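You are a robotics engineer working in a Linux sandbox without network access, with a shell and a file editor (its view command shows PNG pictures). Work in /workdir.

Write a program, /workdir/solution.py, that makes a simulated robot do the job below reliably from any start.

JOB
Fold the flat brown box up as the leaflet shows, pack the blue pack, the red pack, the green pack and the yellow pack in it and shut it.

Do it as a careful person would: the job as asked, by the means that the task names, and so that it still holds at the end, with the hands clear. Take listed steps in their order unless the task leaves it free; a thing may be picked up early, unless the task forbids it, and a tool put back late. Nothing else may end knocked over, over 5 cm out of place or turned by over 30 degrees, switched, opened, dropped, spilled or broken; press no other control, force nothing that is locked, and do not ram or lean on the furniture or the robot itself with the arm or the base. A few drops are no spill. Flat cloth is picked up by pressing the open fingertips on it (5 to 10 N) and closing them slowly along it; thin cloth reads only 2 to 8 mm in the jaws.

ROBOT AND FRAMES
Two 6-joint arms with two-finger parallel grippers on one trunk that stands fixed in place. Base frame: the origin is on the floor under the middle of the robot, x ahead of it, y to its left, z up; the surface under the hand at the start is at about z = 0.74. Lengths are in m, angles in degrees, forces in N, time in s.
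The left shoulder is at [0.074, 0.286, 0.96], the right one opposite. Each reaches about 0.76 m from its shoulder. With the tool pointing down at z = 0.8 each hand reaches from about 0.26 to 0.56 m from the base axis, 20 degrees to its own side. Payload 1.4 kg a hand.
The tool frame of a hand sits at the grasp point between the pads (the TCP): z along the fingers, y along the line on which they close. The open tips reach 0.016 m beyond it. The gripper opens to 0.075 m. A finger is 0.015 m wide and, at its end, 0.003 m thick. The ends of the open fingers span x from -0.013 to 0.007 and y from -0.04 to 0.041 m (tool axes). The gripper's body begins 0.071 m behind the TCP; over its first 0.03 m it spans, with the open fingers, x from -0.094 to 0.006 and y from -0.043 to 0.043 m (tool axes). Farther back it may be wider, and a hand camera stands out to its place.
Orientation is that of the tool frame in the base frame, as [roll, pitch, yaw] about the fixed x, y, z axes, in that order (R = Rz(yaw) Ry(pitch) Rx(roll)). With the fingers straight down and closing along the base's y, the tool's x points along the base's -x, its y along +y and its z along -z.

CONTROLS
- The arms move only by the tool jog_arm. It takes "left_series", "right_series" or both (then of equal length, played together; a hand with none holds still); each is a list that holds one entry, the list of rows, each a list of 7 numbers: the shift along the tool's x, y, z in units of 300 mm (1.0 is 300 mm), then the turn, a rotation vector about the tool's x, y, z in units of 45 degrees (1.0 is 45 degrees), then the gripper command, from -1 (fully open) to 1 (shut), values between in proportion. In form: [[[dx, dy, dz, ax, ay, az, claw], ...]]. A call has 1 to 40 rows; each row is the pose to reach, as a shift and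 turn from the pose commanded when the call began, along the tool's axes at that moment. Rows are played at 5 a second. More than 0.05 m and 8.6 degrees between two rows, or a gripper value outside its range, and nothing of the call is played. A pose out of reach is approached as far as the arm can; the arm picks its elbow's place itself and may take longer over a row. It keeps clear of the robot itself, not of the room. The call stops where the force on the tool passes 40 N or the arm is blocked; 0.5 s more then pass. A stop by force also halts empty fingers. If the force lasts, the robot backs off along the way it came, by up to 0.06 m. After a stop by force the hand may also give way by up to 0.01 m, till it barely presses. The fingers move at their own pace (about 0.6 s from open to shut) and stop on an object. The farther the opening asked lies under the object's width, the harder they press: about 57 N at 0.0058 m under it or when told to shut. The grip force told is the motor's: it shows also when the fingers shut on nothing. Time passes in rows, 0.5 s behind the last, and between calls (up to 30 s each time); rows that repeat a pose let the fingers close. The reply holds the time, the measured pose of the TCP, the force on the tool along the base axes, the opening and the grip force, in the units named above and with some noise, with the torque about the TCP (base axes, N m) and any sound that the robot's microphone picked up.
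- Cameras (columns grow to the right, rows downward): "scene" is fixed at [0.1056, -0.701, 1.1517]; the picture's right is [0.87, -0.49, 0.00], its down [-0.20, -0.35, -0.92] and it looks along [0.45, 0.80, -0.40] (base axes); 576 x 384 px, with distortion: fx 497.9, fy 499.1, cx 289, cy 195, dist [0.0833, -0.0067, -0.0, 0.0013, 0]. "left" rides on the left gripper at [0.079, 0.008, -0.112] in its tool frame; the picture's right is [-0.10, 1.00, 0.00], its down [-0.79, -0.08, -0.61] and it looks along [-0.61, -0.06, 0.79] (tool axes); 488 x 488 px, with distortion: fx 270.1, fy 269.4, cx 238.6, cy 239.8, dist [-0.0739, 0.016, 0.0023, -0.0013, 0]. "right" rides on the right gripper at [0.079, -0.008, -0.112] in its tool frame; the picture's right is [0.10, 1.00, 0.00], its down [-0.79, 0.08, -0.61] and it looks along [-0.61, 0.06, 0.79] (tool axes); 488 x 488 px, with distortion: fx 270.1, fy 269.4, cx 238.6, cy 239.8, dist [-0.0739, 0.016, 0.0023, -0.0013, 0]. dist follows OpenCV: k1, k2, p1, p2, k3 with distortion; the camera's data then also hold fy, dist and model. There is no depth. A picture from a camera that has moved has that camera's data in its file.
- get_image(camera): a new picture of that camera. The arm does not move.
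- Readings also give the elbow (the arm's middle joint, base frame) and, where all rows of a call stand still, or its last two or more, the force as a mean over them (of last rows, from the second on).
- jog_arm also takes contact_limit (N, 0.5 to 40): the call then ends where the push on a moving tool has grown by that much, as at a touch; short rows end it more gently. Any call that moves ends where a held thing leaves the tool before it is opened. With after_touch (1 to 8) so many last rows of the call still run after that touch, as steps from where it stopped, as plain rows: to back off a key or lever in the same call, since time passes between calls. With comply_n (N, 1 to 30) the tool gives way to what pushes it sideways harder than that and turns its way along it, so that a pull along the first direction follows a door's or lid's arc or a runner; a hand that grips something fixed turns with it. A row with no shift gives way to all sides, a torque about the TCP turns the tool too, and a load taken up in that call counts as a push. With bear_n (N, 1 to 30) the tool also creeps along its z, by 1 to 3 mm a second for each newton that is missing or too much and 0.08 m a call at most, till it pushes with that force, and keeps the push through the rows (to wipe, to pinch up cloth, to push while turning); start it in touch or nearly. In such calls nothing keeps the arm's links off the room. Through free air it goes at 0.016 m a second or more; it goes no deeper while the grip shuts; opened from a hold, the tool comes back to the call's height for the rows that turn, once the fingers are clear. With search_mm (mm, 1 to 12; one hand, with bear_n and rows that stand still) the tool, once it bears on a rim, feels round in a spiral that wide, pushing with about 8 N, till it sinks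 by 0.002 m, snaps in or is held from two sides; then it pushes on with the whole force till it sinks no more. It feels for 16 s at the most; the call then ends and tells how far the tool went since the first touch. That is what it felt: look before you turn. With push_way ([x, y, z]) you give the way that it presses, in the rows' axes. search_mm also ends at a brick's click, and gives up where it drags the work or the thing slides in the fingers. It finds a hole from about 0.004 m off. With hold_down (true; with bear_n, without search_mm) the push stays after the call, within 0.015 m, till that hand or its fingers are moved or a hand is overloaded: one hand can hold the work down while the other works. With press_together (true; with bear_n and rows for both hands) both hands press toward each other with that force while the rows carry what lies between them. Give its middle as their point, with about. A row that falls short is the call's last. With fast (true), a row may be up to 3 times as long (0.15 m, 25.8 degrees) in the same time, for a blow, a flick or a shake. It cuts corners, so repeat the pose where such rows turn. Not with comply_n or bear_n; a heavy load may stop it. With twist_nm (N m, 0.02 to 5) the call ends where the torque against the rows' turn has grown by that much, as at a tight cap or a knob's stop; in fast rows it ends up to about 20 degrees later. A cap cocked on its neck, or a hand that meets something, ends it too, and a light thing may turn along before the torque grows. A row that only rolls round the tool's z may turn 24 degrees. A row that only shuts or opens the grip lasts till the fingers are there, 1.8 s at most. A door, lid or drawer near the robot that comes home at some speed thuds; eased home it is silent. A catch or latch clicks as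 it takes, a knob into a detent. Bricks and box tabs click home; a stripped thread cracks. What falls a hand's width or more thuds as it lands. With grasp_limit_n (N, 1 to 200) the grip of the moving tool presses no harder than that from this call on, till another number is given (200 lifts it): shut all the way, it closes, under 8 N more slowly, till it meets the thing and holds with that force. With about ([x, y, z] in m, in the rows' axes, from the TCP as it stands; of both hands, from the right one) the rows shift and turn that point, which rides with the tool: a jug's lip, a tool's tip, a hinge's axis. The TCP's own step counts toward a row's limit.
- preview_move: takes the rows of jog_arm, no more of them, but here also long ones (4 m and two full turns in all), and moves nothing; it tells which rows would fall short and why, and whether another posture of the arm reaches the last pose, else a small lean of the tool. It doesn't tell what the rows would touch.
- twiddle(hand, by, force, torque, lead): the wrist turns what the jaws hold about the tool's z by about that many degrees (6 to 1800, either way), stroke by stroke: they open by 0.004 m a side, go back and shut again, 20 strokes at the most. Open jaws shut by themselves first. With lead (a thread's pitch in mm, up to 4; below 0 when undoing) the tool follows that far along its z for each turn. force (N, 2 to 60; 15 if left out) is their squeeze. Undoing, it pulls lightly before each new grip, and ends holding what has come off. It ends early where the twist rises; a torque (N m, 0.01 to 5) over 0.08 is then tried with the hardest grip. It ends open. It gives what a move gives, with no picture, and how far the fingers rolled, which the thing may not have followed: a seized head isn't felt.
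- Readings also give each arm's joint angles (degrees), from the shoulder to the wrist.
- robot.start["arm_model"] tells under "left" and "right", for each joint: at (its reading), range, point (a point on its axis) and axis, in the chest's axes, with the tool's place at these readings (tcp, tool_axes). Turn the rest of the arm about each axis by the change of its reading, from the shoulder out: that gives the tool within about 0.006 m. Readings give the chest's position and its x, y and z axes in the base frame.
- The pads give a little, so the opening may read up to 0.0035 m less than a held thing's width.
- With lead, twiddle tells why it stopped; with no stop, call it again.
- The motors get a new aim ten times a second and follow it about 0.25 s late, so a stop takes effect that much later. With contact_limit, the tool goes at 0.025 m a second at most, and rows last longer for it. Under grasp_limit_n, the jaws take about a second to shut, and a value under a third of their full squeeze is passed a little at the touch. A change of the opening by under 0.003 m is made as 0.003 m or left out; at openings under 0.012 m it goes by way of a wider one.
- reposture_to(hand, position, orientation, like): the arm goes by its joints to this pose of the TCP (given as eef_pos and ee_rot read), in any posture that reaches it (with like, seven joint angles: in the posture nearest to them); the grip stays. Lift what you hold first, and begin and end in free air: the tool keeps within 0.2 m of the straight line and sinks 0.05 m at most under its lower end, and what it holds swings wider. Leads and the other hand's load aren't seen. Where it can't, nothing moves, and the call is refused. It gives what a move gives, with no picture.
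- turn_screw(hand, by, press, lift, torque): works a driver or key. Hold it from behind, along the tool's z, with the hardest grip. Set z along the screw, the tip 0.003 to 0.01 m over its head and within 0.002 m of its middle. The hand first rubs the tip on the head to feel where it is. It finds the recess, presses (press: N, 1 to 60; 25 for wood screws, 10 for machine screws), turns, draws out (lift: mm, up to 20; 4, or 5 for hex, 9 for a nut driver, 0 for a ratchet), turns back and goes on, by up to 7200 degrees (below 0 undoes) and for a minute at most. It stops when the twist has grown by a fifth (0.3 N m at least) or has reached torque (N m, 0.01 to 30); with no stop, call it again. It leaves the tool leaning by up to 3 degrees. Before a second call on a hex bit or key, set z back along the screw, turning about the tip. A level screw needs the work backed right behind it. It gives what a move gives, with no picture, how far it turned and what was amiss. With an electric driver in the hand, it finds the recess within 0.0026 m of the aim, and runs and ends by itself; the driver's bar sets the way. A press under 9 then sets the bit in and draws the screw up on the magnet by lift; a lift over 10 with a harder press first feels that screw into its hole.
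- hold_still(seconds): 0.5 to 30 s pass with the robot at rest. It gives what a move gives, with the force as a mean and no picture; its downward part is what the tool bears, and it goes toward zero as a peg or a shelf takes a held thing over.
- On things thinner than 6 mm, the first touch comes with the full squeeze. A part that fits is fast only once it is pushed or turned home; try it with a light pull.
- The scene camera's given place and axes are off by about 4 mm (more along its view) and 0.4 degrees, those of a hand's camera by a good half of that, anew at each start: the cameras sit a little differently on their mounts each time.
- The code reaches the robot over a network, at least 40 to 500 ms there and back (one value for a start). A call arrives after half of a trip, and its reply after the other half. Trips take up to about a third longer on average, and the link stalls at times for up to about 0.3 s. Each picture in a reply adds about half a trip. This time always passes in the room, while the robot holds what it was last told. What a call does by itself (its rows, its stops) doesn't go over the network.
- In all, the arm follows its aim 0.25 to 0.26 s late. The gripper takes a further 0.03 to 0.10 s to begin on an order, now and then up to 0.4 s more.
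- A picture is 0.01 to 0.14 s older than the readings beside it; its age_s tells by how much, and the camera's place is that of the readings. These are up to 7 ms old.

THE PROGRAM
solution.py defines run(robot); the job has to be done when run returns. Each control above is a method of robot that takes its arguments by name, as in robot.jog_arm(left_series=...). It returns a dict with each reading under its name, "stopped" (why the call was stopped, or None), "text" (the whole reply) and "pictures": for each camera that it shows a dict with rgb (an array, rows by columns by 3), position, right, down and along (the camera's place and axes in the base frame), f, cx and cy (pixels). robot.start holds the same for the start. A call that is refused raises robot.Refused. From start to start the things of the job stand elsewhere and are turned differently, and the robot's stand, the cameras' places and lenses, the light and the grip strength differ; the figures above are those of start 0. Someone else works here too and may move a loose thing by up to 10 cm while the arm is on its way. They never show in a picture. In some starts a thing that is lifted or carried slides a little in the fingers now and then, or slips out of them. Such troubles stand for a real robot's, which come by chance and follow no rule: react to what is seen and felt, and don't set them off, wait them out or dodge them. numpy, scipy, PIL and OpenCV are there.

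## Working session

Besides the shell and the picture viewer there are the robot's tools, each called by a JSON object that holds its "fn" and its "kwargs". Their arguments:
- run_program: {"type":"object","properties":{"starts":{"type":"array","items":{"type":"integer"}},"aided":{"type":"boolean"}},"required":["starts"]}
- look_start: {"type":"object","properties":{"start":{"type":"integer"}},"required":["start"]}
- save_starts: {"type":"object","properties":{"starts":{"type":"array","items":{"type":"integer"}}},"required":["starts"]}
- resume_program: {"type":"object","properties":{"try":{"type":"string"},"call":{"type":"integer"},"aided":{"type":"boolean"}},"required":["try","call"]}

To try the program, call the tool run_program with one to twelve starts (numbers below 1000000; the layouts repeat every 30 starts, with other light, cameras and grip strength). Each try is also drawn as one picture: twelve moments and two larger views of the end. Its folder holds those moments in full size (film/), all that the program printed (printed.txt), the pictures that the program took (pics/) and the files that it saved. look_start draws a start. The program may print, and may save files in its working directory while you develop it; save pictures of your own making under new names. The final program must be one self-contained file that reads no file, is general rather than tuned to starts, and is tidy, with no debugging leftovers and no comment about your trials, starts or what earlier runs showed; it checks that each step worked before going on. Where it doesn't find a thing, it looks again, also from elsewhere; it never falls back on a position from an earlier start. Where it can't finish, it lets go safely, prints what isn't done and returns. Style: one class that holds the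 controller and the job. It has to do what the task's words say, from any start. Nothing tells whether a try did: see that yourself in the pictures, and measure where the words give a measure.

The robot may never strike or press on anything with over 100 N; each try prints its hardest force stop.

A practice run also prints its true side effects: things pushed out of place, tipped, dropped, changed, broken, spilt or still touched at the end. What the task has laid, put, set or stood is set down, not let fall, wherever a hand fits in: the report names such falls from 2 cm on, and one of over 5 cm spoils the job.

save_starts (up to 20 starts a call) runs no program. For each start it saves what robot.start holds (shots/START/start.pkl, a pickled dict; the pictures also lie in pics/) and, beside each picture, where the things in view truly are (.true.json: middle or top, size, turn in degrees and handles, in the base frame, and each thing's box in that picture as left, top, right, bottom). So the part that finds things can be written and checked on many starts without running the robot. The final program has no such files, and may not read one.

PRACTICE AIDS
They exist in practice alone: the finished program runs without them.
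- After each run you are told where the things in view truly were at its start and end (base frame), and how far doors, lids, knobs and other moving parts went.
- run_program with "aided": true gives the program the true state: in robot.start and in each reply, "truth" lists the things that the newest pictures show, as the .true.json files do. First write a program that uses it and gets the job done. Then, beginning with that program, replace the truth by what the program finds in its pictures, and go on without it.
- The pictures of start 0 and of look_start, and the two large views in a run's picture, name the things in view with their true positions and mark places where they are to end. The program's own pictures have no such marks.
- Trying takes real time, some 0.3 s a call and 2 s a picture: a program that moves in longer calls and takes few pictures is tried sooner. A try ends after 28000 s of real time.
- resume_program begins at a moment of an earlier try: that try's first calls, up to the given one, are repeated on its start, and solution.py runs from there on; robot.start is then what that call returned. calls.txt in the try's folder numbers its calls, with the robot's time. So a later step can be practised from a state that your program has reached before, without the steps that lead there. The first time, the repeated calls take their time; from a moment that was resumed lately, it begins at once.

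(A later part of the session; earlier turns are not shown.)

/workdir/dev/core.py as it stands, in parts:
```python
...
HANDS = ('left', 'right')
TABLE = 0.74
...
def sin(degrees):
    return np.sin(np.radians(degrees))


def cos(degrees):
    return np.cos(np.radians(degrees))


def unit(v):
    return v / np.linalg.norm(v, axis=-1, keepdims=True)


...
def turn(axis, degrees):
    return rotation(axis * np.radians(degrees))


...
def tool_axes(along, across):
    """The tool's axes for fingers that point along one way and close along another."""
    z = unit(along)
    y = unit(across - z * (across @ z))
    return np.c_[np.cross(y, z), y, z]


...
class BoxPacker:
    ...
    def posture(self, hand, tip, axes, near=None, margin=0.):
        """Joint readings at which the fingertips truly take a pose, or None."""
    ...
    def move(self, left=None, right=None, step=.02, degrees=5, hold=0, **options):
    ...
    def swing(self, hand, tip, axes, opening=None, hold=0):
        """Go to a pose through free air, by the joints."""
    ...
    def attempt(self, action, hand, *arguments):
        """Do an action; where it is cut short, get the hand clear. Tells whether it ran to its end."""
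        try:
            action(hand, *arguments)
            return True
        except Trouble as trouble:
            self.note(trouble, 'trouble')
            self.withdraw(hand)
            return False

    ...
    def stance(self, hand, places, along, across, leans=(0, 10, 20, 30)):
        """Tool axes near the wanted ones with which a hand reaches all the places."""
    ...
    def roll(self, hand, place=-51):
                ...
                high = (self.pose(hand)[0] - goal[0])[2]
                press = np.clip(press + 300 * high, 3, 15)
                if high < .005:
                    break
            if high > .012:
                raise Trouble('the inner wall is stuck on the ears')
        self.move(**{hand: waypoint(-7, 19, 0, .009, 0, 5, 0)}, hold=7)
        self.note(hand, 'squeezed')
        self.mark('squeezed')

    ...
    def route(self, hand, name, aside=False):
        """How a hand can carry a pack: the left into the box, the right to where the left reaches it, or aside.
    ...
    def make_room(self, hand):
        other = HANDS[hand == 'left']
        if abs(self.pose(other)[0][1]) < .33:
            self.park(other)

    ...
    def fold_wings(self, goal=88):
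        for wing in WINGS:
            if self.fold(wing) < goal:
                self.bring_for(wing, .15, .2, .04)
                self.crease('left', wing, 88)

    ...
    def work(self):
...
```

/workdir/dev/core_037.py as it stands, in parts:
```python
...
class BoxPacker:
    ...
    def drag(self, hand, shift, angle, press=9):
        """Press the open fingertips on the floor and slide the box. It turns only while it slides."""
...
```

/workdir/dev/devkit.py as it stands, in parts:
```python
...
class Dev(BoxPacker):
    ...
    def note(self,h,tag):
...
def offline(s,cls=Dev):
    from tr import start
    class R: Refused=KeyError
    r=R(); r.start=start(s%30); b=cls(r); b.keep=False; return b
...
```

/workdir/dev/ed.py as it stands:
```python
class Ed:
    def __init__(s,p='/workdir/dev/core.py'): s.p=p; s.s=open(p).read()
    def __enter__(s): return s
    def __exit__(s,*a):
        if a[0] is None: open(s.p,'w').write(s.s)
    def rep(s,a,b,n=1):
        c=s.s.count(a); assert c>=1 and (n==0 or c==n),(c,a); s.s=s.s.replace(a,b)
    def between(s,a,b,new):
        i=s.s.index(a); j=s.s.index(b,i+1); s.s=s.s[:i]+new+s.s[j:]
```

```bash
cd /workdir/dev; sed -i "s/self.bring_for(wing, .15, .2, .04)/self.bring_for(wing, .135, .2, .04)/" core.py; cat > p33.py <<'E'
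from devkit import *
import json
for s in range(30):
    b=offline(s)
    T=json.load(open(glob.glob('/workdir/shots/%d/pics/*scene.true.json'%s)[0]))
    T=T if isinstance(T,list) else T.get('things',T)
    base=b.arm['right']['points'][0]
    print(s,' '.join('%s(%.2f %.2f z%.0f y%.0f r%.2f)'%(q['name'][0],*q['centre'][:2],(q['centre'][2]-.74)*2e3,q['yaw']%180,np.linalg.norm((q['centre']-base)[:2])) for q in T if 'pack' in q['name']))
b=offline(26); base=b.arm['right']['points'][0]
for r in (.66,.68,.7,.72,.74,.76):
    tip=np.array([base[0]+r*cos(13),base[1]+r*sin(13),TABLE+.031]); away=unit((tip-base)*[1,1,0])
    ok=[L for L in range(0,90,3) if all(b.posture('right',tip+Z*h,turn(np.cross(away,Z),L)@tool_axes(-Z,np.cross(Z,away)),margin=.08) is not None for h in (0,.04))]
    print(r,ok[:1],ok[-1:])
E
python3 p33.py
```

```text
0 b(0.36 -0.26 z30 y114 r0.30) r(0.49 -0.22 z28 y31 r0.44) g(0.66 -0.15 z20 y54 r0.62) y(0.74 -0.15 z18 y135 r0.70)
1 b(0.30 -0.24 z30 y80 r0.25) r(0.54 -0.20 z28 y136 r0.49) g(0.42 -0.20 z20 y113 r0.38) y(0.58 0.00 z18 y65 r0.60)
2 b(0.39 -0.18 z30 y74 r0.35) r(0.36 -0.34 z28 y97 r0.30) g(0.60 -0.23 z20 y80 r0.54) y(0.59 -0.31 z18 y74 r0.53)
3 b(0.45 -0.10 z30 y168 r0.44) r(0.66 -0.18 z28 y59 r0.62) g(0.38 -0.20 z20 y105 r0.34) y(0.55 -0.13 z18 y78 r0.52)
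4 b(0.51 -0.31 z30 y86 r0.45) r(0.62 -0.31 z28 y153 r0.56) g(0.67 -0.18 z20 y29 r0.62) y(0.38 -0.21 z18 y63 r0.33)
5 b(0.40 -0.16 z30 y70 r0.37) r(0.48 -0.24 z28 y72 r0.42) g(0.58 -0.10 z20 y63 r0.56) y(0.57 -0.16 z18 y70 r0.53)
6 b(0.27 -0.10 z30 y66 r0.29) r(0.39 -0.21 z28 y122 r0.34) g(0.49 -0.05 z20 y49 r0.49) y(0.51 -0.16 z18 y145 r0.48)
7 b(0.46 -0.26 z30 y78 r0.40) r(0.35 -0.06 z28 y85 r0.38) g(0.48 -0.12 z20 y22 r0.46) y(0.36 -0.22 z18 y115 r0.31)
8 b(0.69 -0.06 z30 y73 r0.68) r(0.50 -0.07 z28 y61 r0.50) g(0.53 -0.18 z20 y110 r0.48) y(0.35 -0.22 z18 y70 r0.30)
9 b(0.59 -0.18 z30 y123 r0.54) r(0.44 -0.23 z28 y90 r0.39) g(0.59 -0.29 z20 y160 r0.54) y(0.75 -0.25 z18 y48 r0.69)
10 b(0.49 -0.09 z30 y86 r0.48) r(0.60 0.09 z28 y106 r0.67) g(0.38 -0.13 z20 y65 r0.36) y(0.59 -0.15 z18 y77 r0.55)
11 b(0.50 -0.14 z30 y5 r0.47) r(0.36 -0.15 z28 y70 r0.34) g(0.62 -0.15 z20 y86 r0.58) y(0.57 -0.06 z18 y168 r0.57)
12 b(0.31 -0.26 z30 y132 r0.25) r(0.57 -0.11 z28 y68 r0.55) g(0.43 -0.22 z20 y37 r0.37) y(0.59 -0.31 z18 y161 r0.54)
13 b(0.37 -0.18 z30 y73 r0.33) r(0.49 -0.18 z28 y52 r0.45) g(0.64 -0.15 z20 y167 r0.60) y(0.69 -0.08 z18 y136 r0.67)
14 b(0.28 -0.30 z30 y119 r0.22) r(0.46 -0.22 z28 y81 r0.40) g(0.32 -0.18 z20 y179 r0.28) y(0.39 -0.18 z18 y22 r0.35)
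15 b(0.53 -0.25 z30 y129 r0.47) r(0.48 -0.13 z28 y3 r0.46) g(0.48 -0.06 z20 y47 r0.48) y(0.33 -0.03 z18 y82 r0.39)
16 b(0.53 -0.10 z30 y51 r0.51) r(0.36 -0.17 z28 y125 r0.33) g(0.48 -0.23 z20 y30 r0.43) y(0.64 -0.25 z18 y154 r0.58)
17 b(0.67 -0.13 z30 y75 r0.63) r(0.44 -0.14 z28 y19 r0.41) g(0.53 -0.23 z20 y157 r0.48) y(0.30 -0.16 z18 y62 r0.28)
18 b(0.48 -0.21 z30 y101 r0.42) r(0.64 -0.15 z28 y35 r0.60) g(0.42 -0.02 z20 y74 r0.45) y(0.53 -0.32 z18 y162 r0.47)
19 b(0.36 -0.34 z30 y23 r0.31) r(0.34 -0.23 z28 y98 r0.29) g(0.55 -0.21 z20 y145 r0.49) y(0.51 -0.09 z18 y0 r0.49)
20 b(0.66 -0.07 z30 y108 r0.64) r(0.44 -0.05 z28 y160 r0.46) g(0.51 -0.13 z20 y19 r0.48) y(0.46 -0.20 z18 y68 r0.41)
21 b(0.30 -0.05 z30 y72 r0.35) r(0.38 -0.14 z28 y9 r0.36) g(0.50 -0.01 z20 y25 r0.52) y(0.36 0.04 z18 y78 r0.45)
22 b(0.42 -0.02 z30 y66 r0.45) r(0.45 -0.12 z28 y174 r0.42) g(0.55 -0.02 z20 y43 r0.57) y(0.62 -0.14 z18 y158 r0.58)
23 b(0.51 -0.23 z30 y17 r0.46) r(0.44 -0.33 z28 y69 r0.38) g(0.68 -0.32 z20 y90 r0.62) y(0.62 -0.19 z18 y38 r0.57)
24 b(0.46 -0.29 z30 y171 r0.39) r(0.33 -0.28 z28 y31 r0.27) g(0.48 -0.23 z20 y178 r0.43) y(0.57 -0.37 z18 y16 r0.52)
25 b(0.36 -0.06 z30 y65 r0.39) r(0.36 -0.22 z28 y96 r0.31) g(0.45 -0.24 z20 y75 r0.39) y(0.59 -0.14 z18 y142 r0.55)
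26 b(0.75 -0.10 z30 y84 r0.72) r(0.41 -0.07 z28 y97 r0.42) g(0.60 -0.14 z20 y157 r0.56) y(0.66 -0.03 z18 y75 r0.66)
27 b(0.43 0.04 z30 y176 r0.50) r(0.49 -0.21 z28 y166 r0.44) g(0.58 -0.01 z20 y101 r0.59) y(0.67 -0.05 z18 y142 r0.66)
28 b(0.32 -0.19 z30 y106 r0.28) r(0.44 -0.18 z28 y28 r0.40) g(0.30 -0.04 z20 y69 r0.36) y(0.60 -0.06 z18 y25 r0.60)
29 b(0.55 -0.32 z30 y160 r0.49) r(0.49 -0.21 z28 y27 r0.44) g(0.62 -0.08 z20 y59 r0.60) y(0.61 -0.22 z18 y80 r0.56)
0.66 [42] [87]
0.68 [45] [87]
0.7 [51] [87]
0.72 [57] [87]
0.74 [63] [87]
0.76 [72] [87]
```

```bash
cd /workdir/dev; cat > /tmp/e.py <<'E'
from ed import Ed
with Ed() as e:
    e.rep("""    def clear_table(self):""", '''    def drag(self, hand, name):
        """Lay the shut fingers on one end of a pack that can't be gripped where it is, and draw it in."""
        centre, spin, size = self.packs[name]
        base = self.arm[hand]['points'][0]
        start = min((centre + spin @ [end * max(size[0] / 2 - .02, 0), 0, size[2]] for end in (1, -1)),
                    key=lambda spot: np.linalg.norm(spot - base))
        away = unit((start - base) * [1, 1, 0])
        end = start - away * np.clip(np.linalg.norm((start - base)[:2]) - .4, -.08, .1)
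        self.make_room(hand)
        axes = self.stance(hand, [start, start + Z * .05, end], -Z, (away, -away), range(0, 80, 4))
        self.swing(hand, start + Z * .06, axes, .003, hold=2)
        self.move(**{hand: [(start + Z * .012,), (start + Z * .004,), (start,), (start, None, None, -7 * Z)]}, hold=1)
        self.note(hand, 'on pack')
        self.move(**{hand: (end,)}, step=.008, hold=1)
        self.note(hand, 'dragged')
        self.move(**{hand: [(None, None, None, np.zeros(3)), (end + Z * .08,)]})

    def clear_table(self):''')
    e.rep("""            sure = self.attempt(self.carry, 'left' if self.route('left', name) else 'right', name)
""", """            hand = next((hand for hand in HANDS if self.route(hand, name)), None)
            sure = hand and self.attempt(self.carry, hand, name)
            if not hand:
                self.attempt(self.drag, HANDS[int(self.packs[name][0][1] < .05)], name)
""")
E
PYTHONPATH=/workdir/dev python3 /tmp/e.py
cat > build.py <<'E'
"""Make the self-contained solution from core.py."""
import re,sys
s=open('/workdir/dev/core.py').read()
s=re.sub(r'(?m)^( *)except Trouble as trouble:\n\1    self\.note\(trouble, \'trouble\'\)\n(?=\1\S)', r'\1except Trouble:\n\1    pass\n', s)
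s=re.sub(r'(?m)^( *)except Trouble as trouble:\n\1    self\.note\(trouble, \'trouble\'\)\n', r'\1except Trouble:\n', s)
s=re.sub(r'(?m)^ *self\.(note|mark)\(.*\)\n','',s)
s=re.sub(r'(?m)^ *if self\.skip\(words\): continue\n','',s)
s+='\n\ndef run(robot):\n    BoxPacker(robot).work()\n'
assert 'self.note' not in s and 'self.mark' not in s
compile(s,'solution.py','exec')
open(sys.argv[1] if len(sys.argv)>1 else '/workdir/solution.py','w').write(s)
E
python3 build.py /tmp/final.py; python3 -m pyflakes /tmp/final.py; awk 'length>120' /tmp/final.py | wc -l
cd /workdir; ./mk2 '' '' 'top|lifted|squeezed|over|folded|entered|dragged|gripped' ''
```

```text
6
python3.13: No module named pyflakes
```

{"fn": "run_program", "kwargs": {"starts": [1,3,26,9,18,21,22,13], "aided": true}}

```text
start 1: the program ran to its end; ended at 537 s after 276 calls; force stops 0; side effects: none; picture: runs/085_start1/film.png
truly, at the start (base frame, m): flat brown box middle [0.413, 0.143, 0.741], turned 153.0 degrees; blue pack middle [0.305, -0.24, 0.755], turned -100.0 degrees; flat brown box inside top [0.413, 0.141, 0.743], turned 153.0 degrees; red pack middle [0.537, -0.199, 0.754], turned 136.0 degrees; green pack middle [0.42, -0.195, 0.75], turned -67.0 degrees; yellow pack middle [0.577, 0.003, 0.749], turned -115.0 degrees; flat brown box right back ear middle [0.264, 0.111, 0.741], turned to 0.0 degrees (shut 90.0, open 0.0); flat brown box back wall middle [0.369, 0.057, 0.741], turned to -0.0 degrees (shut 90.0, open 0.0); flat brown box right lid wing middle [0.229, 0.022, 0.741], turned to 0.0 degrees (shut 90.0, open 0.0); flat brown box right side middle [0.307, 0.197, 0.741], turned to 0.0 degrees (shut 90.0, open 0.0); flat brown box lid middle [0.327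, -0.025, 0.741], turned to 0.0 degrees (shut 90.0, open 0.0); flat brown box lid flap middle [0.287, -0.102, 0.741], turned to 0.0 degrees (shut 90.0, open 0.0); flat brown box left lid wing middle [0.423, -0.077, 0.741], turned to 0.0 degrees (shut 90.0, open 0.0); flat brown box left back ear middle [0.475, 0.003, 0.741], turned to 0.0 degrees (shut 90.0, open 0.0); flat brown box right front ear middle [0.353, 0.285, 0.741], turned to -0.0 degrees (shut 90.0, open 0.0); flat brown box front wall middle [0.458, 0.229, 0.741], turned to -0.0 degrees (shut 90.0, open 0.0)
truly, at the end (base frame, m): flat brown box middle [0.423, 0.299, 0.742], turned 0.0 degrees; blue pack middle [0.305, -0.24, 0.755], turned -100.0 degrees; flat brown box inside top [0.423, 0.301, 0.743], turned 0.0 degrees; red pack middle [0.537, -0.199, 0.754], turned 136.0 degrees; green pack middle [0.42, -0.195, 0.75], turned -67.0 degrees; yellow pack middle [0.577, 0.003, 0.749], turned -115.0 degrees; flat brown box left back ear middle [0.352, 0.371, 0.765], turned to 87.8 degrees (shut 90.0, open 0.0); flat brown box left side middle [0.326, 0.299, 0.764], turned to 87.6 degrees (shut 90.0, open 0.0); flat brown box left lid wing middle [0.315, 0.49, 0.742], turned to 0.2 degrees (shut 90.0, open 0.0); flat brown box back wall middle [0.424, 0.396, 0.742], turned to 0.0 degrees (shut 90.0, open 0.0); flat brown box lid middle [0.424, 0.487, 0.742], turned to 0.1 degrees (shut 90.0, open 0.0); flat brown box right back ear middle [0.498, 0.37, 0.767], turned to 88.0 degrees (shut 90.0, open 0.0); flat brown box left front ear middle [0.316, 0.202, 0.764], turned to -20.0 degrees (shut 90.0, open 0.0); flat brown box right side middle [0.523, 0.299, 0.764], turned to 81.3 degrees (shut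 90.0, open 0.0); flat brown box lid flap middle [0.424, 0.574, 0.742], turned to 0.1 degrees (shut 90.0, open 0.0); flat brown box front wall middle [0.423, 0.202, 0.742], turned to -0.0 degrees (shut 90.0, open 0.0)
truly, parts that move: flat brown box right back ear turns from 90 (shut) to 0 (open) degrees: 0 at the start, -39.7 to 155 on the way, 88 at the end; flat brown box back wall turns from 90 (shut) to 0 (open) degrees: -0 at the start, -0.2 to 0.7 on the way, 0 at the end; flat brown box right lid wing turns from 90 (shut) to 0 (open) degrees: 0 at the start, 0 to 0.2 on the way, 0.2 at the end; flat brown box right side turns from 90 (shut) to 0 (open) degrees: 0 at the start, 0 to 151.9 on the way, 81.3 at the end; flat brown box lid turns from 90 (shut) to 0 (open) degrees: 0 at the start, -0.1 to 0.3 on the way, 0.1 at the end; flat brown box lid flap turns from 90 (shut) to 0 (open) degrees: 0 at the start, 0 to 0.1 on the way, 0.1 at the end; flat brown box left lid wing turns from 90 (shut) to 0 (open) degrees: 0 at the start, 0 to 0.2 on the way, 0.2 at the end; flat brown box left back ear turns from 90 (shut) to 0 (open) degrees: 0 at the start, -38.5 to 148.8 on the way, 87.8 at the end

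start 3: the program ran to its end; ended at 1155 s after 547 calls; force stops 0; side effects: none; picture: runs/085_start3/film.png
truly, at the start (base frame, m): flat brown box middle [0.463, 0.147, 0.741], turned -2.0 degrees; blue pack middle [0.45, -0.101, 0.755], turned 168.0 degrees; flat brown box inside top [0.463, 0.149, 0.743], turned -2.0 degrees; red pack middle [0.664, -0.182, 0.754], turned 59.0 degrees; green pack middle [0.379, -0.196, 0.75], turned -75.0 degrees; yellow pack middle [0.549, -0.13, 0.749], turned -102.0 degrees; flat brown box left front ear middle [0.342, 0.051, 0.741], turned to -0.0 degrees (shut 90.0, open 0.0); flat brown box left side middle [0.344, 0.15, 0.741], turned to 0.0 degrees (shut 90.0, open 0.0); flat brown box inner wall middle [0.459, -0.001, 0.741], turned to 0.0 degrees (shut 90.0, open 0.0); flat brown box wall top middle [0.46, 0.025, 0.741], turned to -0.0 degrees (shut 90.0, open 0.0); flat brown box left back ear middle [0.347, 0.246, 0.741], turned to 0.0 degrees (shut 90.0, open 0.0); flat brown box front wall middle [0.461, 0.05, 0.741], turned to -0.0 degrees (shut 90.0, open 0.0); flat brown box back wall middle [0.466, 0.244, 0.741], turned to -0.0 degrees (shut 90.0, open 0.0); flat brown box right front ear middle [0.58, 0.045, 0.741], turned to -0.0 degrees (shut 90.0, open 0.0); flat brown box left lid wing middle [0.359, 0.341, 0.741], turned to 0.0 degrees (shut 90.0, open 0.0); flat brown box right side middle [0.582, 0.144, 0.741], turned to 0.0 degrees (shut 90.0, open 0.0)
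truly, at the end (base frame, m): flat brown box left back ear middle [0.344, 0.253, 0.764], turned to 89.3 degrees (shut 90.0, open 0.0); flat brown box back wall middle [0.415, 0.258, 0.764], turned to 87.0 degrees (shut 90.0, open 0.0); flat brown box lid middle [0.416, 0.19, 0.79], turned to 89.8 degrees (shut 90.0, open 0.0); flat brown box left lid wing middle [0.327, 0.185, 0.774], turned to 101.2 degrees (shut 90.0, open 0.0); flat brown box left side middle [0.319, 0.182, 0.764], turned to 89.6 degrees (shut 90.0, open 0.0); flat brown box wall top middle [0.417, 0.112, 0.787], turned to 77.8 degrees (shut 90.0, open 0.0); flat brown box lid flap middle [0.416, 0.12, 0.776], turned to 89.0 degrees (shut 90.0, open 0.0); flat brown box right side middle [0.512, 0.184, 0.764], turned to 89.6 degrees (shut 90.0, open 0.0); flat brown box inner wall middle [0.417, 0.115, 0.766], turned to 101.1 degrees (shut 90.0, open 0.0); flat brown box front wall middle [0.417, 0.108, 0.764], turned to 89.5 degrees (shut 90.0, open 0.0)
truly, parts that move: flat brown box left front ear turns from 90 (shut) to 0 (open) degrees: -0 at the start, -28.3 to 143 on the way, 89.6 at the end; flat brown box left side turns from 90 (shut) to 0 (open) degrees: 0 at the start, 0 to 148.7 on the way, 89.6 at the end; flat brown box inner wall turns from 90 (shut) to 0 (open) degrees: 0 at the start, 0 to 122.2 on the way, 101.1 at the end; flat brown box wall top turns from 90 (shut) to 0 (open) degrees: -0 at the start, -0 to 79.6 on the way, 77.8 at the end; flat brown box left back ear turns from 90 (shut) to 0 (open) degrees: 0 at the start, -28.6 to 159 on the way, 89.3 at the end; flat brown box front wall turns from 90 (shut) to 0 (open) degrees: -0 at the start, -0.1 to 91.6 on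 the way, 89.5 at the end; flat brown box back wall turns from 90 (shut) to 0 (open) degrees: -0 at the start, -0.6 to 90.6 on the way, 87 at the end; flat brown box right front ear turns from 90 (shut) to 0 (open) degrees: -0 at the start, -16.5 to 135.8 on the way, 89.6 at the end

start 26: the program ran to its end; ended at 1202 s after 603 calls; force stops 0; side effects: none; picture: runs/085_start26/film.png
truly, at the start (base frame, m): flat brown box middle [0.54, 0.18, 0.741], turned 30.0 degrees; blue pack middle [0.749, -0.097, 0.755], turned 84.0 degrees; flat brown box inside top [0.539, 0.182, 0.743], turned 30.0 degrees; red pack middle [0.411, -0.072, 0.754], turned -83.0 degrees; green pack middle [0.597, -0.142, 0.75], turned 157.0 degrees; yellow pack middle [0.66, -0.031, 0.749], turned -105.0 degrees; flat brown box left back ear middle [0.389, 0.205, 0.741], turned to 0.0 degrees (shut 90.0, open 0.0); flat brown box left lid wing middle [0.351, 0.293, 0.741], turned to 0.0 degrees (shut 90.0, open 0.0); flat brown box left side middle [0.436, 0.121, 0.741], turned to 0.0 degrees (shut 90.0, open 0.0); flat brown box back wall middle [0.492, 0.265, 0.741], turned to -0.0 degrees (shut 90.0, open 0.0); flat brown box lid middle [0.447, 0.344, 0.741], turned to -0.0 degrees (shut 90.0, open 0.0); flat brown box lid flap middle [0.404, 0.42, 0.741], turned to 0.0 degrees (shut 90.0, open 0.0); flat brown box left front ear middle [0.486, 0.035, 0.741], turned to -0.0 degrees (shut 90.0, open 0.0); flat brown box right back ear middle [0.596, 0.323, 0.741], turned to 0.0 degrees (shut 90.0, open 0.0); flat brown box front wall middle [0.588, 0.096, 0.741], turned to -0.0 degrees (shut 90.0, open 0.0); flat brown box right lid wing middle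 [0.54, 0.4, 0.741], turned to 0.0 degrees (shut 90.0, open 0.0)
truly, at the end (base frame, m): flat brown box middle [0.433, 0.232, 0.742], turned -8.0 degrees; blue pack middle [0.749, -0.097, 0.755], turned 84.0 degrees; flat brown box inside top [0.433, 0.234, 0.743], turned -8.0 degrees; red pack middle [0.42, -0.185, 0.754], turned -114.0 degrees; green pack middle [0.597, -0.142, 0.75], turned 157.0 degrees; yellow pack middle [0.66, -0.031, 0.749], turned -105.0 degrees; flat brown box left back ear middle [0.37, 0.314, 0.767], turned to 88.0 degrees (shut 90.0, open 0.0); flat brown box left lid wing middle [0.353, 0.437, 0.742], turned to 0.1 degrees (shut 90.0, open 0.0); flat brown box left side middle [0.334, 0.247, 0.764], turned to 81.6 degrees (shut 90.0, open 0.0); flat brown box lid middle [0.46, 0.419, 0.742], turned to -0.0 degrees (shut 90.0, open 0.0); flat brown box back wall middle [0.447, 0.328, 0.742], turned to -0.0 degrees (shut 90.0, open 0.0); flat brown box lid flap middle [0.473, 0.505, 0.742], turned to 0.0 degrees (shut 90.0, open 0.0); flat brown box right back ear middle [0.519, 0.293, 0.769], turned to 86.4 degrees (shut 90.0, open 0.0); flat brown box left front ear middle [0.351, 0.168, 0.768], turned to 81.5 degrees (shut 90.0, open 0.0); flat brown box inner wall middle [0.418, 0.127, 0.806], turned to 18.7 degrees (shut 90.0, open 0.0); flat brown box wall top middle [0.419, 0.131, 0.781], turned to 8.3 degrees (shut 90.0, open 0.0)
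truly, parts that move: flat brown box left back ear turns from 90 (shut) to 0 (open) degrees: 0 at the start, -27.7 to 156.5 on the way, 88 at the end; flat brown box left lid wing turns from 90 (shut) to 0 (open) degrees: 0 at the start, 0 to 0.1 on the way, 0.1 at the end; flat brown box left side turns from 90 (shut) to 0 (open) degrees: 0 at the start, 0 to 146.2 on the way, 81.6 at the end; flat brown box back wall turns from 90 (shut) to 0 (open) degrees: -0 at the start, -0.2 to 5 on the way, -0 at the end; flat brown box lid turns from 90 (shut) to 0 (open) degrees: -0 at the start, -0.1 to 0.2 on the way, -0 at the end; flat brown box lid flap turns from 90 (shut) to 0 (open) degrees: 0 at the start, 0 to 0 on the way, 0 at the end; flat brown box left front ear turns from 90 (shut) to 0 (open) degrees: -0 at the start, -27.7 to 136.7 on the way, 81.5 at the end; flat brown box right back ear turns from 90 (shut) to 0 (open) degrees: 0 at the start, -14.3 to 153.8 on the way, 86.4 at the end

start 9: the program ran to its end; ended at 1072 s after 559 calls; force stops 0; side effects: none; picture: runs/085_start9/film.png
truly, at the start (base frame, m): flat brown box middle [0.475, 0.093, 0.741], turned 9.0 degrees; blue pack middle [0.586, -0.176, 0.755], turned 123.0 degrees; flat brown box inside top [0.474, 0.095, 0.743], turned 9.0 degrees; red pack middle [0.44, -0.226, 0.754], turned -90.0 degrees; green pack middle [0.595, -0.289, 0.75], turned -20.0 degrees; yellow pack middle [0.75, -0.247, 0.749], turned 48.0 degrees; flat brown box left side middle [0.357, 0.075, 0.741], turned to 0.0 degrees (shut 90.0, open 0.0); flat brown box left back ear middle [0.342, 0.17, 0.741], turned to 0.0 degrees (shut 90.0, open 0.0); flat brown box left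 front ear middle [0.373, -0.024, 0.741], turned to -0.0 degrees (shut 90.0, open 0.0); flat brown box back wall middle [0.46, 0.189, 0.741], turned to -0.0 degrees (shut 90.0, open 0.0); flat brown box front wall middle [0.49, -0.003, 0.741], turned to -0.0 degrees (shut 90.0, open 0.0); flat brown box left lid wing middle [0.337, 0.265, 0.741], turned to 0.0 degrees (shut 90.0, open 0.0); flat brown box wall top middle [0.494, -0.028, 0.741], turned to -0.0 degrees (shut 90.0, open 0.0); flat brown box inner wall middle [0.498, -0.053, 0.741], turned to 0.0 degrees (shut 90.0, open 0.0); flat brown box lid middle [0.445, 0.279, 0.741], turned to -0.0 degrees (shut 90.0, open 0.0); flat brown box right side middle [0.592, 0.112, 0.741], turned to 0.0 degrees (shut 90.0, open 0.0)
truly, at the end (base frame, m): flat brown box inside top [0.425, 0.176, 0.743], turned -1.0 degrees; flat brown box left back ear middle [0.355, 0.246, 0.763], turned to 89.4 degrees (shut 90.0, open 0.0); flat brown box back wall middle [0.425, 0.249, 0.764], turned to 87.4 degrees (shut 90.0, open 0.0); flat brown box left lid wing middle [0.336, 0.18, 0.766], turned to 101.1 degrees (shut 90.0, open 0.0); flat brown box lid middle [0.425, 0.181, 0.783], turned to 95.3 degrees (shut 90.0, open 0.0); flat brown box left side middle [0.329, 0.175, 0.764], turned to 91.1 degrees (shut 90.0, open 0.0); flat brown box wall top middle [0.424, 0.103, 0.787], turned to 77.8 degrees (shut 90.0, open 0.0); flat brown box right side middle [0.521, 0.173, 0.764], turned to 89.7 degrees (shut 90.0, open 0.0); flat brown box inner wall middle [0.424, 0.107, 0.766], turned to 101.1 degrees (shut 90.0, open 0.0); flat brown box front wall middle [0.424, 0.1, 0.764], turned to 89.5 degrees (shut 90.0, open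 0.0)
truly, parts that move: flat brown box left side turns from 90 (shut) to 0 (open) degrees: 0 at the start, 0 to 142.6 on the way, 91.1 at the end; flat brown box left back ear turns from 90 (shut) to 0 (open) degrees: 0 at the start, -17.6 to 149.8 on the way, 89.4 at the end; flat brown box left front ear turns from 90 (shut) to 0 (open) degrees: -0 at the start, -17.7 to 137.1 on the way, 89.6 at the end; flat brown box back wall turns from 90 (shut) to 0 (open) degrees: -0 at the start, -0.2 to 90.6 on the way, 87.4 at the end; flat brown box front wall turns from 90 (shut) to 0 (open) degrees: -0 at the start, -0.1 to 91.5 on the way, 89.5 at the end; flat brown box left lid wing turns from 90 (shut) to 0 (open) degrees: 0 at the start, 0 to 172 on the way, 101.1 at the end; flat brown box wall top turns from 90 (shut) to 0 (open) degrees: -0 at the start, -0 to 79.7 on the way, 77.8 at the end; flat brown box inner wall turns from 90 (shut) to 0 (open) degrees: 0 at the start, 0 to 122.3 on the way, 101.1 at the end

start 18: the program ran to its end; ended at 1182 s after 593 calls; force stops 0; side effects: none; picture: runs/085_start18/film.png
truly, at the start (base frame, m): flat brown box middle [0.534, 0.173, 0.741], turned 43.0 degrees; blue pack middle [0.476, -0.214, 0.755], turned -79.0 degrees; flat brown box inside top [0.533, 0.174, 0.743], turned 43.0 degrees; red pack middle [0.636, -0.15, 0.754], turned -145.0 degrees; green pack middle [0.419, -0.021, 0.75], turned -106.0 degrees; yellow pack middle [0.534, -0.322, 0.749], turned 162.0 degrees; flat brown box left back ear middle [0.381, 0.163, 0.741], turned to 0.0 degrees (shut 90.0, open 0.0); flat brown box left lid wing middle [0.324, 0.24, 0.741], turned to 0.0 degrees (shut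 90.0, open 0.0); flat brown box left side middle [0.446, 0.092, 0.741], turned to 0.0 degrees (shut 90.0, open 0.0); flat brown box left front ear middle [0.513, 0.019, 0.741], turned to -0.0 degrees (shut 90.0, open 0.0); flat brown box back wall middle [0.469, 0.244, 0.741], turned to -0.0 degrees (shut 90.0, open 0.0); flat brown box lid middle [0.407, 0.311, 0.741], turned to -0.0 degrees (shut 90.0, open 0.0); flat brown box lid flap middle [0.348, 0.376, 0.741], turned to 0.0 degrees (shut 90.0, open 0.0); flat brown box front wall middle [0.599, 0.101, 0.741], turned to -0.0 degrees (shut 90.0, open 0.0); flat brown box inner wall middle [0.634, 0.064, 0.741], turned to 0.0 degrees (shut 90.0, open 0.0); flat brown box wall top middle [0.617, 0.082, 0.741], turned to -0.0 degrees (shut 90.0, open 0.0)
truly, at the end (base frame, m): flat brown box middle [0.425, 0.168, 0.741], turned 4.0 degrees; flat brown box inside top [0.425, 0.17, 0.743], turned 4.0 degrees; flat brown box left back ear middle [0.348, 0.233, 0.764], turned to 89.6 degrees (shut 90.0, open 0.0); flat brown box back wall middle [0.419, 0.243, 0.764], turned to 87.4 degrees (shut 90.0, open 0.0); flat brown box lid middle [0.424, 0.175, 0.783], turned to 95.3 degrees (shut 90.0, open 0.0); flat brown box left lid wing middle [0.336, 0.166, 0.766], turned to 100.6 degrees (shut 90.0, open 0.0); flat brown box left side middle [0.329, 0.161, 0.764], turned to 89.7 degrees (shut 90.0, open 0.0); flat brown box right side middle [0.521, 0.175, 0.764], turned to 89.7 degrees (shut 90.0, open 0.0); flat brown box wall top middle [0.43, 0.097, 0.787], turned to 78.0 degrees (shut 90.0, open 0.0); flat brown box inner wall middle [0.43, 0.101, 0.766], turned to 100.9 degrees (shut 90.0, open 0.0); flat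 brown box front wall middle [0.431, 0.094, 0.764], turned to 89.5 degrees (shut 90.0, open 0.0)
truly, parts that move: flat brown box left back ear turns from 90 (shut) to 0 (open) degrees: 0 at the start, -35.9 to 153.6 on the way, 89.6 at the end; flat brown box left lid wing turns from 90 (shut) to 0 (open) degrees: 0 at the start, 0 to 172 on the way, 100.6 at the end; flat brown box left side turns from 90 (shut) to 0 (open) degrees: 0 at the start, 0 to 150.6 on the way, 89.7 at the end; flat brown box left front ear turns from 90 (shut) to 0 (open) degrees: -0 at the start, -35.4 to 138.3 on the way, 89.6 at the end; flat brown box back wall turns from 90 (shut) to 0 (open) degrees: -0 at the start, -0.2 to 90.6 on the way, 87.4 at the end; flat brown box lid turns from 90 (shut) to 0 (open) degrees: -0 at the start, -0.1 to 95.3 on the way, 95.3 at the end; flat brown box lid flap turns from 90 (shut) to 0 (open) degrees: 0 at the start, 0 to 135.7 on the way, 84.4 at the end; flat brown box front wall turns from 90 (shut) to 0 (open) degrees: -0 at the start, -0.1 to 90.9 on the way, 89.5 at the end

start 21: the program ran to its end; ended at 729 s after 300 calls; force stops 1, the hardest at 40 N; side effects: none; picture: runs/085_start21/film.png
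truly, at the start (base frame, m): flat brown box middle [0.527, 0.224, 0.741], turned 21.0 degrees; blue pack middle [0.302, -0.048, 0.755], turned 72.0 degrees; flat brown box inside top [0.527, 0.225, 0.743], turned 21.0 degrees; red pack middle [0.38, -0.142, 0.754], turned 9.0 degrees; green pack middle [0.496, -0.012, 0.75], turned -155.0 degrees; yellow pack middle [0.356, 0.045, 0.749], turned 78.0 degrees; flat brown box left side middle [0.416, 0.181, 0.741], turned to 0.0 degrees (shut 90.0, open 0.0); flat brown box left back ear middle [0.382, 0.271, 0.741], turned to 0.0 degrees (shut 90.0, open 0.0); flat brown box left front ear middle [0.452, 0.088, 0.741], turned to -0.0 degrees (shut 90.0, open 0.0); flat brown box left lid wing middle [0.357, 0.363, 0.741], turned to 0.0 degrees (shut 90.0, open 0.0); flat brown box front wall middle [0.562, 0.133, 0.741], turned to -0.0 degrees (shut 90.0, open 0.0); flat brown box back wall middle [0.493, 0.314, 0.741], turned to -0.0 degrees (shut 90.0, open 0.0); flat brown box wall top middle [0.572, 0.109, 0.741], turned to -0.0 degrees (shut 90.0, open 0.0); flat brown box inner wall middle [0.581, 0.086, 0.741], turned to 0.0 degrees (shut 90.0, open 0.0)
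truly, at the end (base frame, m): flat brown box middle [0.435, 0.301, 0.742], turned 1.0 degrees; blue pack middle [0.302, -0.048, 0.755], turned 72.0 degrees; flat brown box inside top [0.435, 0.303, 0.743], turned 1.0 degrees; red pack middle [0.38, -0.142, 0.754], turned 9.0 degrees; green pack middle [0.496, -0.012, 0.75], turned -155.0 degrees; yellow pack middle [0.356, 0.045, 0.749], turned 78.0 degrees; flat brown box left back ear middle [0.362, 0.372, 0.765], turned to 86.8 degrees (shut 90.0, open 0.0); flat brown box left side middle [0.337, 0.3, 0.764], turned to 88.4 degrees (shut 90.0, open 0.0); flat brown box left lid wing middle [0.323, 0.491, 0.742], turned to 0.3 degrees (shut 90.0, open 0.0); flat brown box back wall middle [0.434, 0.398, 0.742], turned to -0.0 degrees (shut 90.0, open 0.0); flat brown box lid middle [0.432, 0.489, 0.741], turned to 0.0 degrees (shut 90.0, open 0.0); flat brown box right back ear middle [0.517, 0.372, 0.773], turned to 92.2 degrees (shut 90.0, open 0.0); flat brown box left front ear middle [0.326, 0.203, 0.764], turned to -25.6 degrees (shut 90.0, open 0.0); flat brown box lid flap middle [0.431, 0.576, 0.742], turned to 0.0 degrees (shut 90.0, open 0.0); flat brown box right side middle [0.541, 0.302, 0.762], turned to 65.0 degrees (shut 90.0, open 0.0); flat brown box front wall middle [0.436, 0.204, 0.742], turned to -0.0 degrees (shut 90.0, open 0.0)
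truly, parts that move: flat brown box left side turns from 90 (shut) to 0 (open) degrees: 0 at the start, 0 to 155.7 on the way, 88.4 at the end; flat brown box left back ear turns from 90 (shut) to 0 (open) degrees: 0 at the start, -52.5 to 148.4 on the way, 86.8 at the end; flat brown box left front ear turns from 90 (shut) to 0 (open) degrees: -0 at the start, -52.2 to -0 on the way, -25.6 at the end; flat brown box left lid wing turns from 90 (shut) to 0 (open) degrees: 0 at the start, 0 to 0.3 on the way, 0.3 at the end; flat brown box front wall turns from 90 (shut) to 0 (open) degrees: -0 at the start, -0 to 0.4 on the way, -0 at the end; flat brown box back wall turns from 90 (shut) to 0 (open) degrees: -0 at the start, -0.3 to 0.4 on the way, -0 at the end; flat brown box wall top turns from 90 (shut) to 0 (open) degrees: -0 at the start, -0.1 to -0 on the way, -0.1 at the end; flat brown box inner wall turns from 90 (shut) to 0 (open) degrees: 0 at the start, 0 to 0.1 on the way, 0.1 at the end

start 22: the program ran to its end; ended at 1179 s after 565 calls; force stops 1, the hardest at 44 N; side effects: none; picture: runs/085_start22/film.png
truly, at the start (base frame, m): flat brown box middle [0.453, 0.222, 0.741], turned -10.0 degrees; blue pack middle [0.416, -0.017, 0.755], turned -114.0 degrees; flat brown box inside top [0.453, 0.224, 0.743], turned -10.0 degrees; red pack middle [0.445, -0.123, 0.754], turned -6.0 degrees; green pack middle [0.553, -0.019, 0.75], turned -137.0 degrees; yellow pack middle [0.619, -0.138, 0.749], turned 158.0 degrees; flat brown box left side middle [0.336, 0.242, 0.741], turned to 0.0 degrees (shut 90.0, open 0.0); flat brown box left front ear middle [0.319, 0.144, 0.741], turned to -0.0 degrees (shut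 90.0, open 0.0); flat brown box left back ear middle [0.352, 0.337, 0.741], turned to 0.0 degrees (shut 90.0, open 0.0); flat brown box front wall middle [0.437, 0.127, 0.741], turned to -0.0 degrees (shut 90.0, open 0.0); flat brown box wall top middle [0.433, 0.101, 0.741], turned to -0.0 degrees (shut 90.0, open 0.0); flat brown box back wall middle [0.469, 0.317, 0.741], turned to -0.0 degrees (shut 90.0, open 0.0); flat brown box inner wall middle [0.428, 0.076, 0.741], turned to 0.0 degrees (shut 90.0, open 0.0); flat brown box left lid wing middle [0.378, 0.429, 0.741], turned to 0.0 degrees (shut 90.0, open 0.0); flat brown box lid middle [0.485, 0.408, 0.741], turned to 0.0 degrees (shut 90.0, open 0.0); flat brown box right side middle [0.571, 0.202, 0.741], turned to 0.0 degrees (shut 90.0, open 0.0)
truly, at the end (base frame, m): flat brown box middle [0.427, 0.177, 0.741], turned -3.0 degrees; flat brown box inside top [0.427, 0.179, 0.743], turned -3.0 degrees; flat brown box left back ear middle [0.359, 0.251, 0.764], turned to 89.7 degrees (shut 90.0, open 0.0); flat brown box back wall middle [0.43, 0.252, 0.764], turned to 87.5 degrees (shut 90.0, open 0.0); flat brown box left lid wing middle [0.338, 0.186, 0.766], turned to 101.0 degrees (shut 90.0, open 0.0); flat brown box left side middle [0.33, 0.181, 0.764], turned to 89.7 degrees (shut 90.0, open 0.0); flat brown box lid middle [0.427, 0.184, 0.783], turned to 95.3 degrees (shut 90.0, open 0.0); flat brown box wall top middle [0.424, 0.106, 0.787], turned to 79.7 degrees (shut 90.0, open 0.0); flat brown box right side middle [0.523, 0.173, 0.764], turned to 89.7 degrees (shut 90.0, open 0.0); flat brown box inner wall middle [0.424, 0.11, 0.766], turned to 99.2 degrees (shut 90.0, open 0.0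); flat brown box front wall middle [0.423, 0.103, 0.764], turned to 89.5 degrees (shut 90.0, open 0.0)
truly, parts that move: flat brown box left side turns from 90 (shut) to 0 (open) degrees: 0 at the start, 0 to 150.2 on the way, 89.7 at the end; flat brown box left front ear turns from 90 (shut) to 0 (open) degrees: -0 at the start, -33.4 to 133 on the way, 89.6 at the end; flat brown box left back ear turns from 90 (shut) to 0 (open) degrees: 0 at the start, -33.9 to 154.6 on the way, 89.7 at the end; flat brown box front wall turns from 90 (shut) to 0 (open) degrees: -0 at the start, -0.4 to 91.4 on the way, 89.5 at the end; flat brown box wall top turns from 90 (shut) to 0 (open) degrees: -0 at the start, -0 to 81.8 on the way, 79.7 at the end; flat brown box back wall turns from 90 (shut) to 0 (open) degrees: -0 at the start, -0.5 to 90.6 on the way, 87.5 at the end; flat brown box inner wall turns from 90 (shut) to 0 (open) degrees: 0 at the start, 0 to 124.9 on the way, 99.2 at the end; flat brown box left lid wing turns from 90 (shut) to 0 (open) degrees: 0 at the start, 0 to 172 on the way, 101 at the end

start 13: the program ran to its end; ended at 1095 s after 534 calls; force stops 1, the hardest at 48 N; side effects: none; picture: runs/085_start13/film.png
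truly, at the start (base frame, m): flat brown box middle [0.476, 0.086, 0.741], turned -19.0 degrees; blue pack middle [0.367, -0.182, 0.755], turned 73.0 degrees; flat brown box inside top [0.476, 0.087, 0.743], turned -19.0 degrees; red pack middle [0.495, -0.178, 0.754], turned -128.0 degrees; green pack middle [0.641, -0.147, 0.75], turned -13.0 degrees; yellow pack middle [0.688, -0.081, 0.749], turned 136.0 degrees; flat brown box left front ear middle [0.331, 0.031, 0.741], turned to -0.0 degrees (shut 90.0, open 0.0); flat brown box left side middle [0.363, 0.125, 0.741], turned to 0.0 degrees (shut 90.0, open 0.0); flat brown box inner wall middle [0.427, -0.054, 0.741], turned to 0.0 degrees (shut 90.0, open 0.0); flat brown box wall top middle [0.435, -0.03, 0.741], turned to -0.0 degrees (shut 90.0, open 0.0); flat brown box front wall middle [0.444, -0.006, 0.741], turned to -0.0 degrees (shut 90.0, open 0.0); flat brown box left back ear middle [0.395, 0.216, 0.741], turned to 0.0 degrees (shut 90.0, open 0.0); flat brown box right front ear middle [0.555, -0.047, 0.741], turned to -0.0 degrees (shut 90.0, open 0.0); flat brown box back wall middle [0.507, 0.177, 0.741], turned to -0.0 degrees (shut 90.0, open 0.0); flat brown box left lid wing middle [0.435, 0.302, 0.741], turned to 0.0 degrees (shut 90.0, open 0.0); flat brown box right side middle [0.588, 0.047, 0.741], turned to 0.0 degrees (shut 90.0, open 0.0)
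truly, at the end (base frame, m): flat brown box left back ear middle [0.363, 0.243, 0.764], turned to 89.4 degrees (shut 90.0, open 0.0); flat brown box back wall middle [0.434, 0.245, 0.764], turned to 87.3 degrees (shut 90.0, open 0.0); flat brown box left lid wing middle [0.343, 0.177, 0.769], turned to 101.6 degrees (shut 90.0, open 0.0); flat brown box left side middle [0.335, 0.173, 0.764], turned to 89.6 degrees (shut 90.0, open 0.0); flat brown box lid middle [0.432, 0.177, 0.786], turned to 93.0 degrees (shut 90.0, open 0.0); flat brown box wall top middle [0.43, 0.099, 0.787], turned to 80.1 degrees (shut 90.0, open 0.0); flat brown box right side middle [0.528, 0.167, 0.764], turned to 89.6 degrees (shut 90.0, open 0.0); flat brown box inner wall middle [0.43, 0.103, 0.766], turned to 98.9 degrees (shut 90.0, open 0.0); flat brown box front wall middle [0.429, 0.096, 0.764], turned to 89.4 degrees (shut 90.0, open 0.0)
truly, parts that move: flat brown box left front ear turns from 90 (shut) to 0 (open) degrees: -0 at the start, -33.5 to 143.9 on the way, 89.6 at the end; flat brown box left side turns from 90 (shut) to 0 (open) degrees: 0 at the start, 0 to 150 on the way, 89.6 at the end; flat brown box inner wall turns from 90 (shut) to 0 (open) degrees: 0 at the start, 0 to 123.7 on the way, 98.9 at the end; flat brown box wall top turns from 90 (shut) to 0 (open) degrees: -0 at the start, -0 to 80.5 on the way, 80.1 at the end; flat brown box front wall turns from 90 (shut) to 0 (open) degrees: -0 at the start, -0.2 to 90.9 on the way, 89.4 at the end; flat brown box left back ear turns from 90 (shut) to 0 (open) degrees: 0 at the start, -33.9 to 160.9 on the way, 89.4 at the end; flat brown box right front ear turns from 90 (shut) to 0 (open) degrees: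 -0 at the start, -15.6 to 138.5 on the way, 89.6 at the end; flat brown box back wall turns from 90 (shut) to 0 (open) degrees: -0 at the start, -0.1 to 90.6 on the way, 87.3 at the end
```

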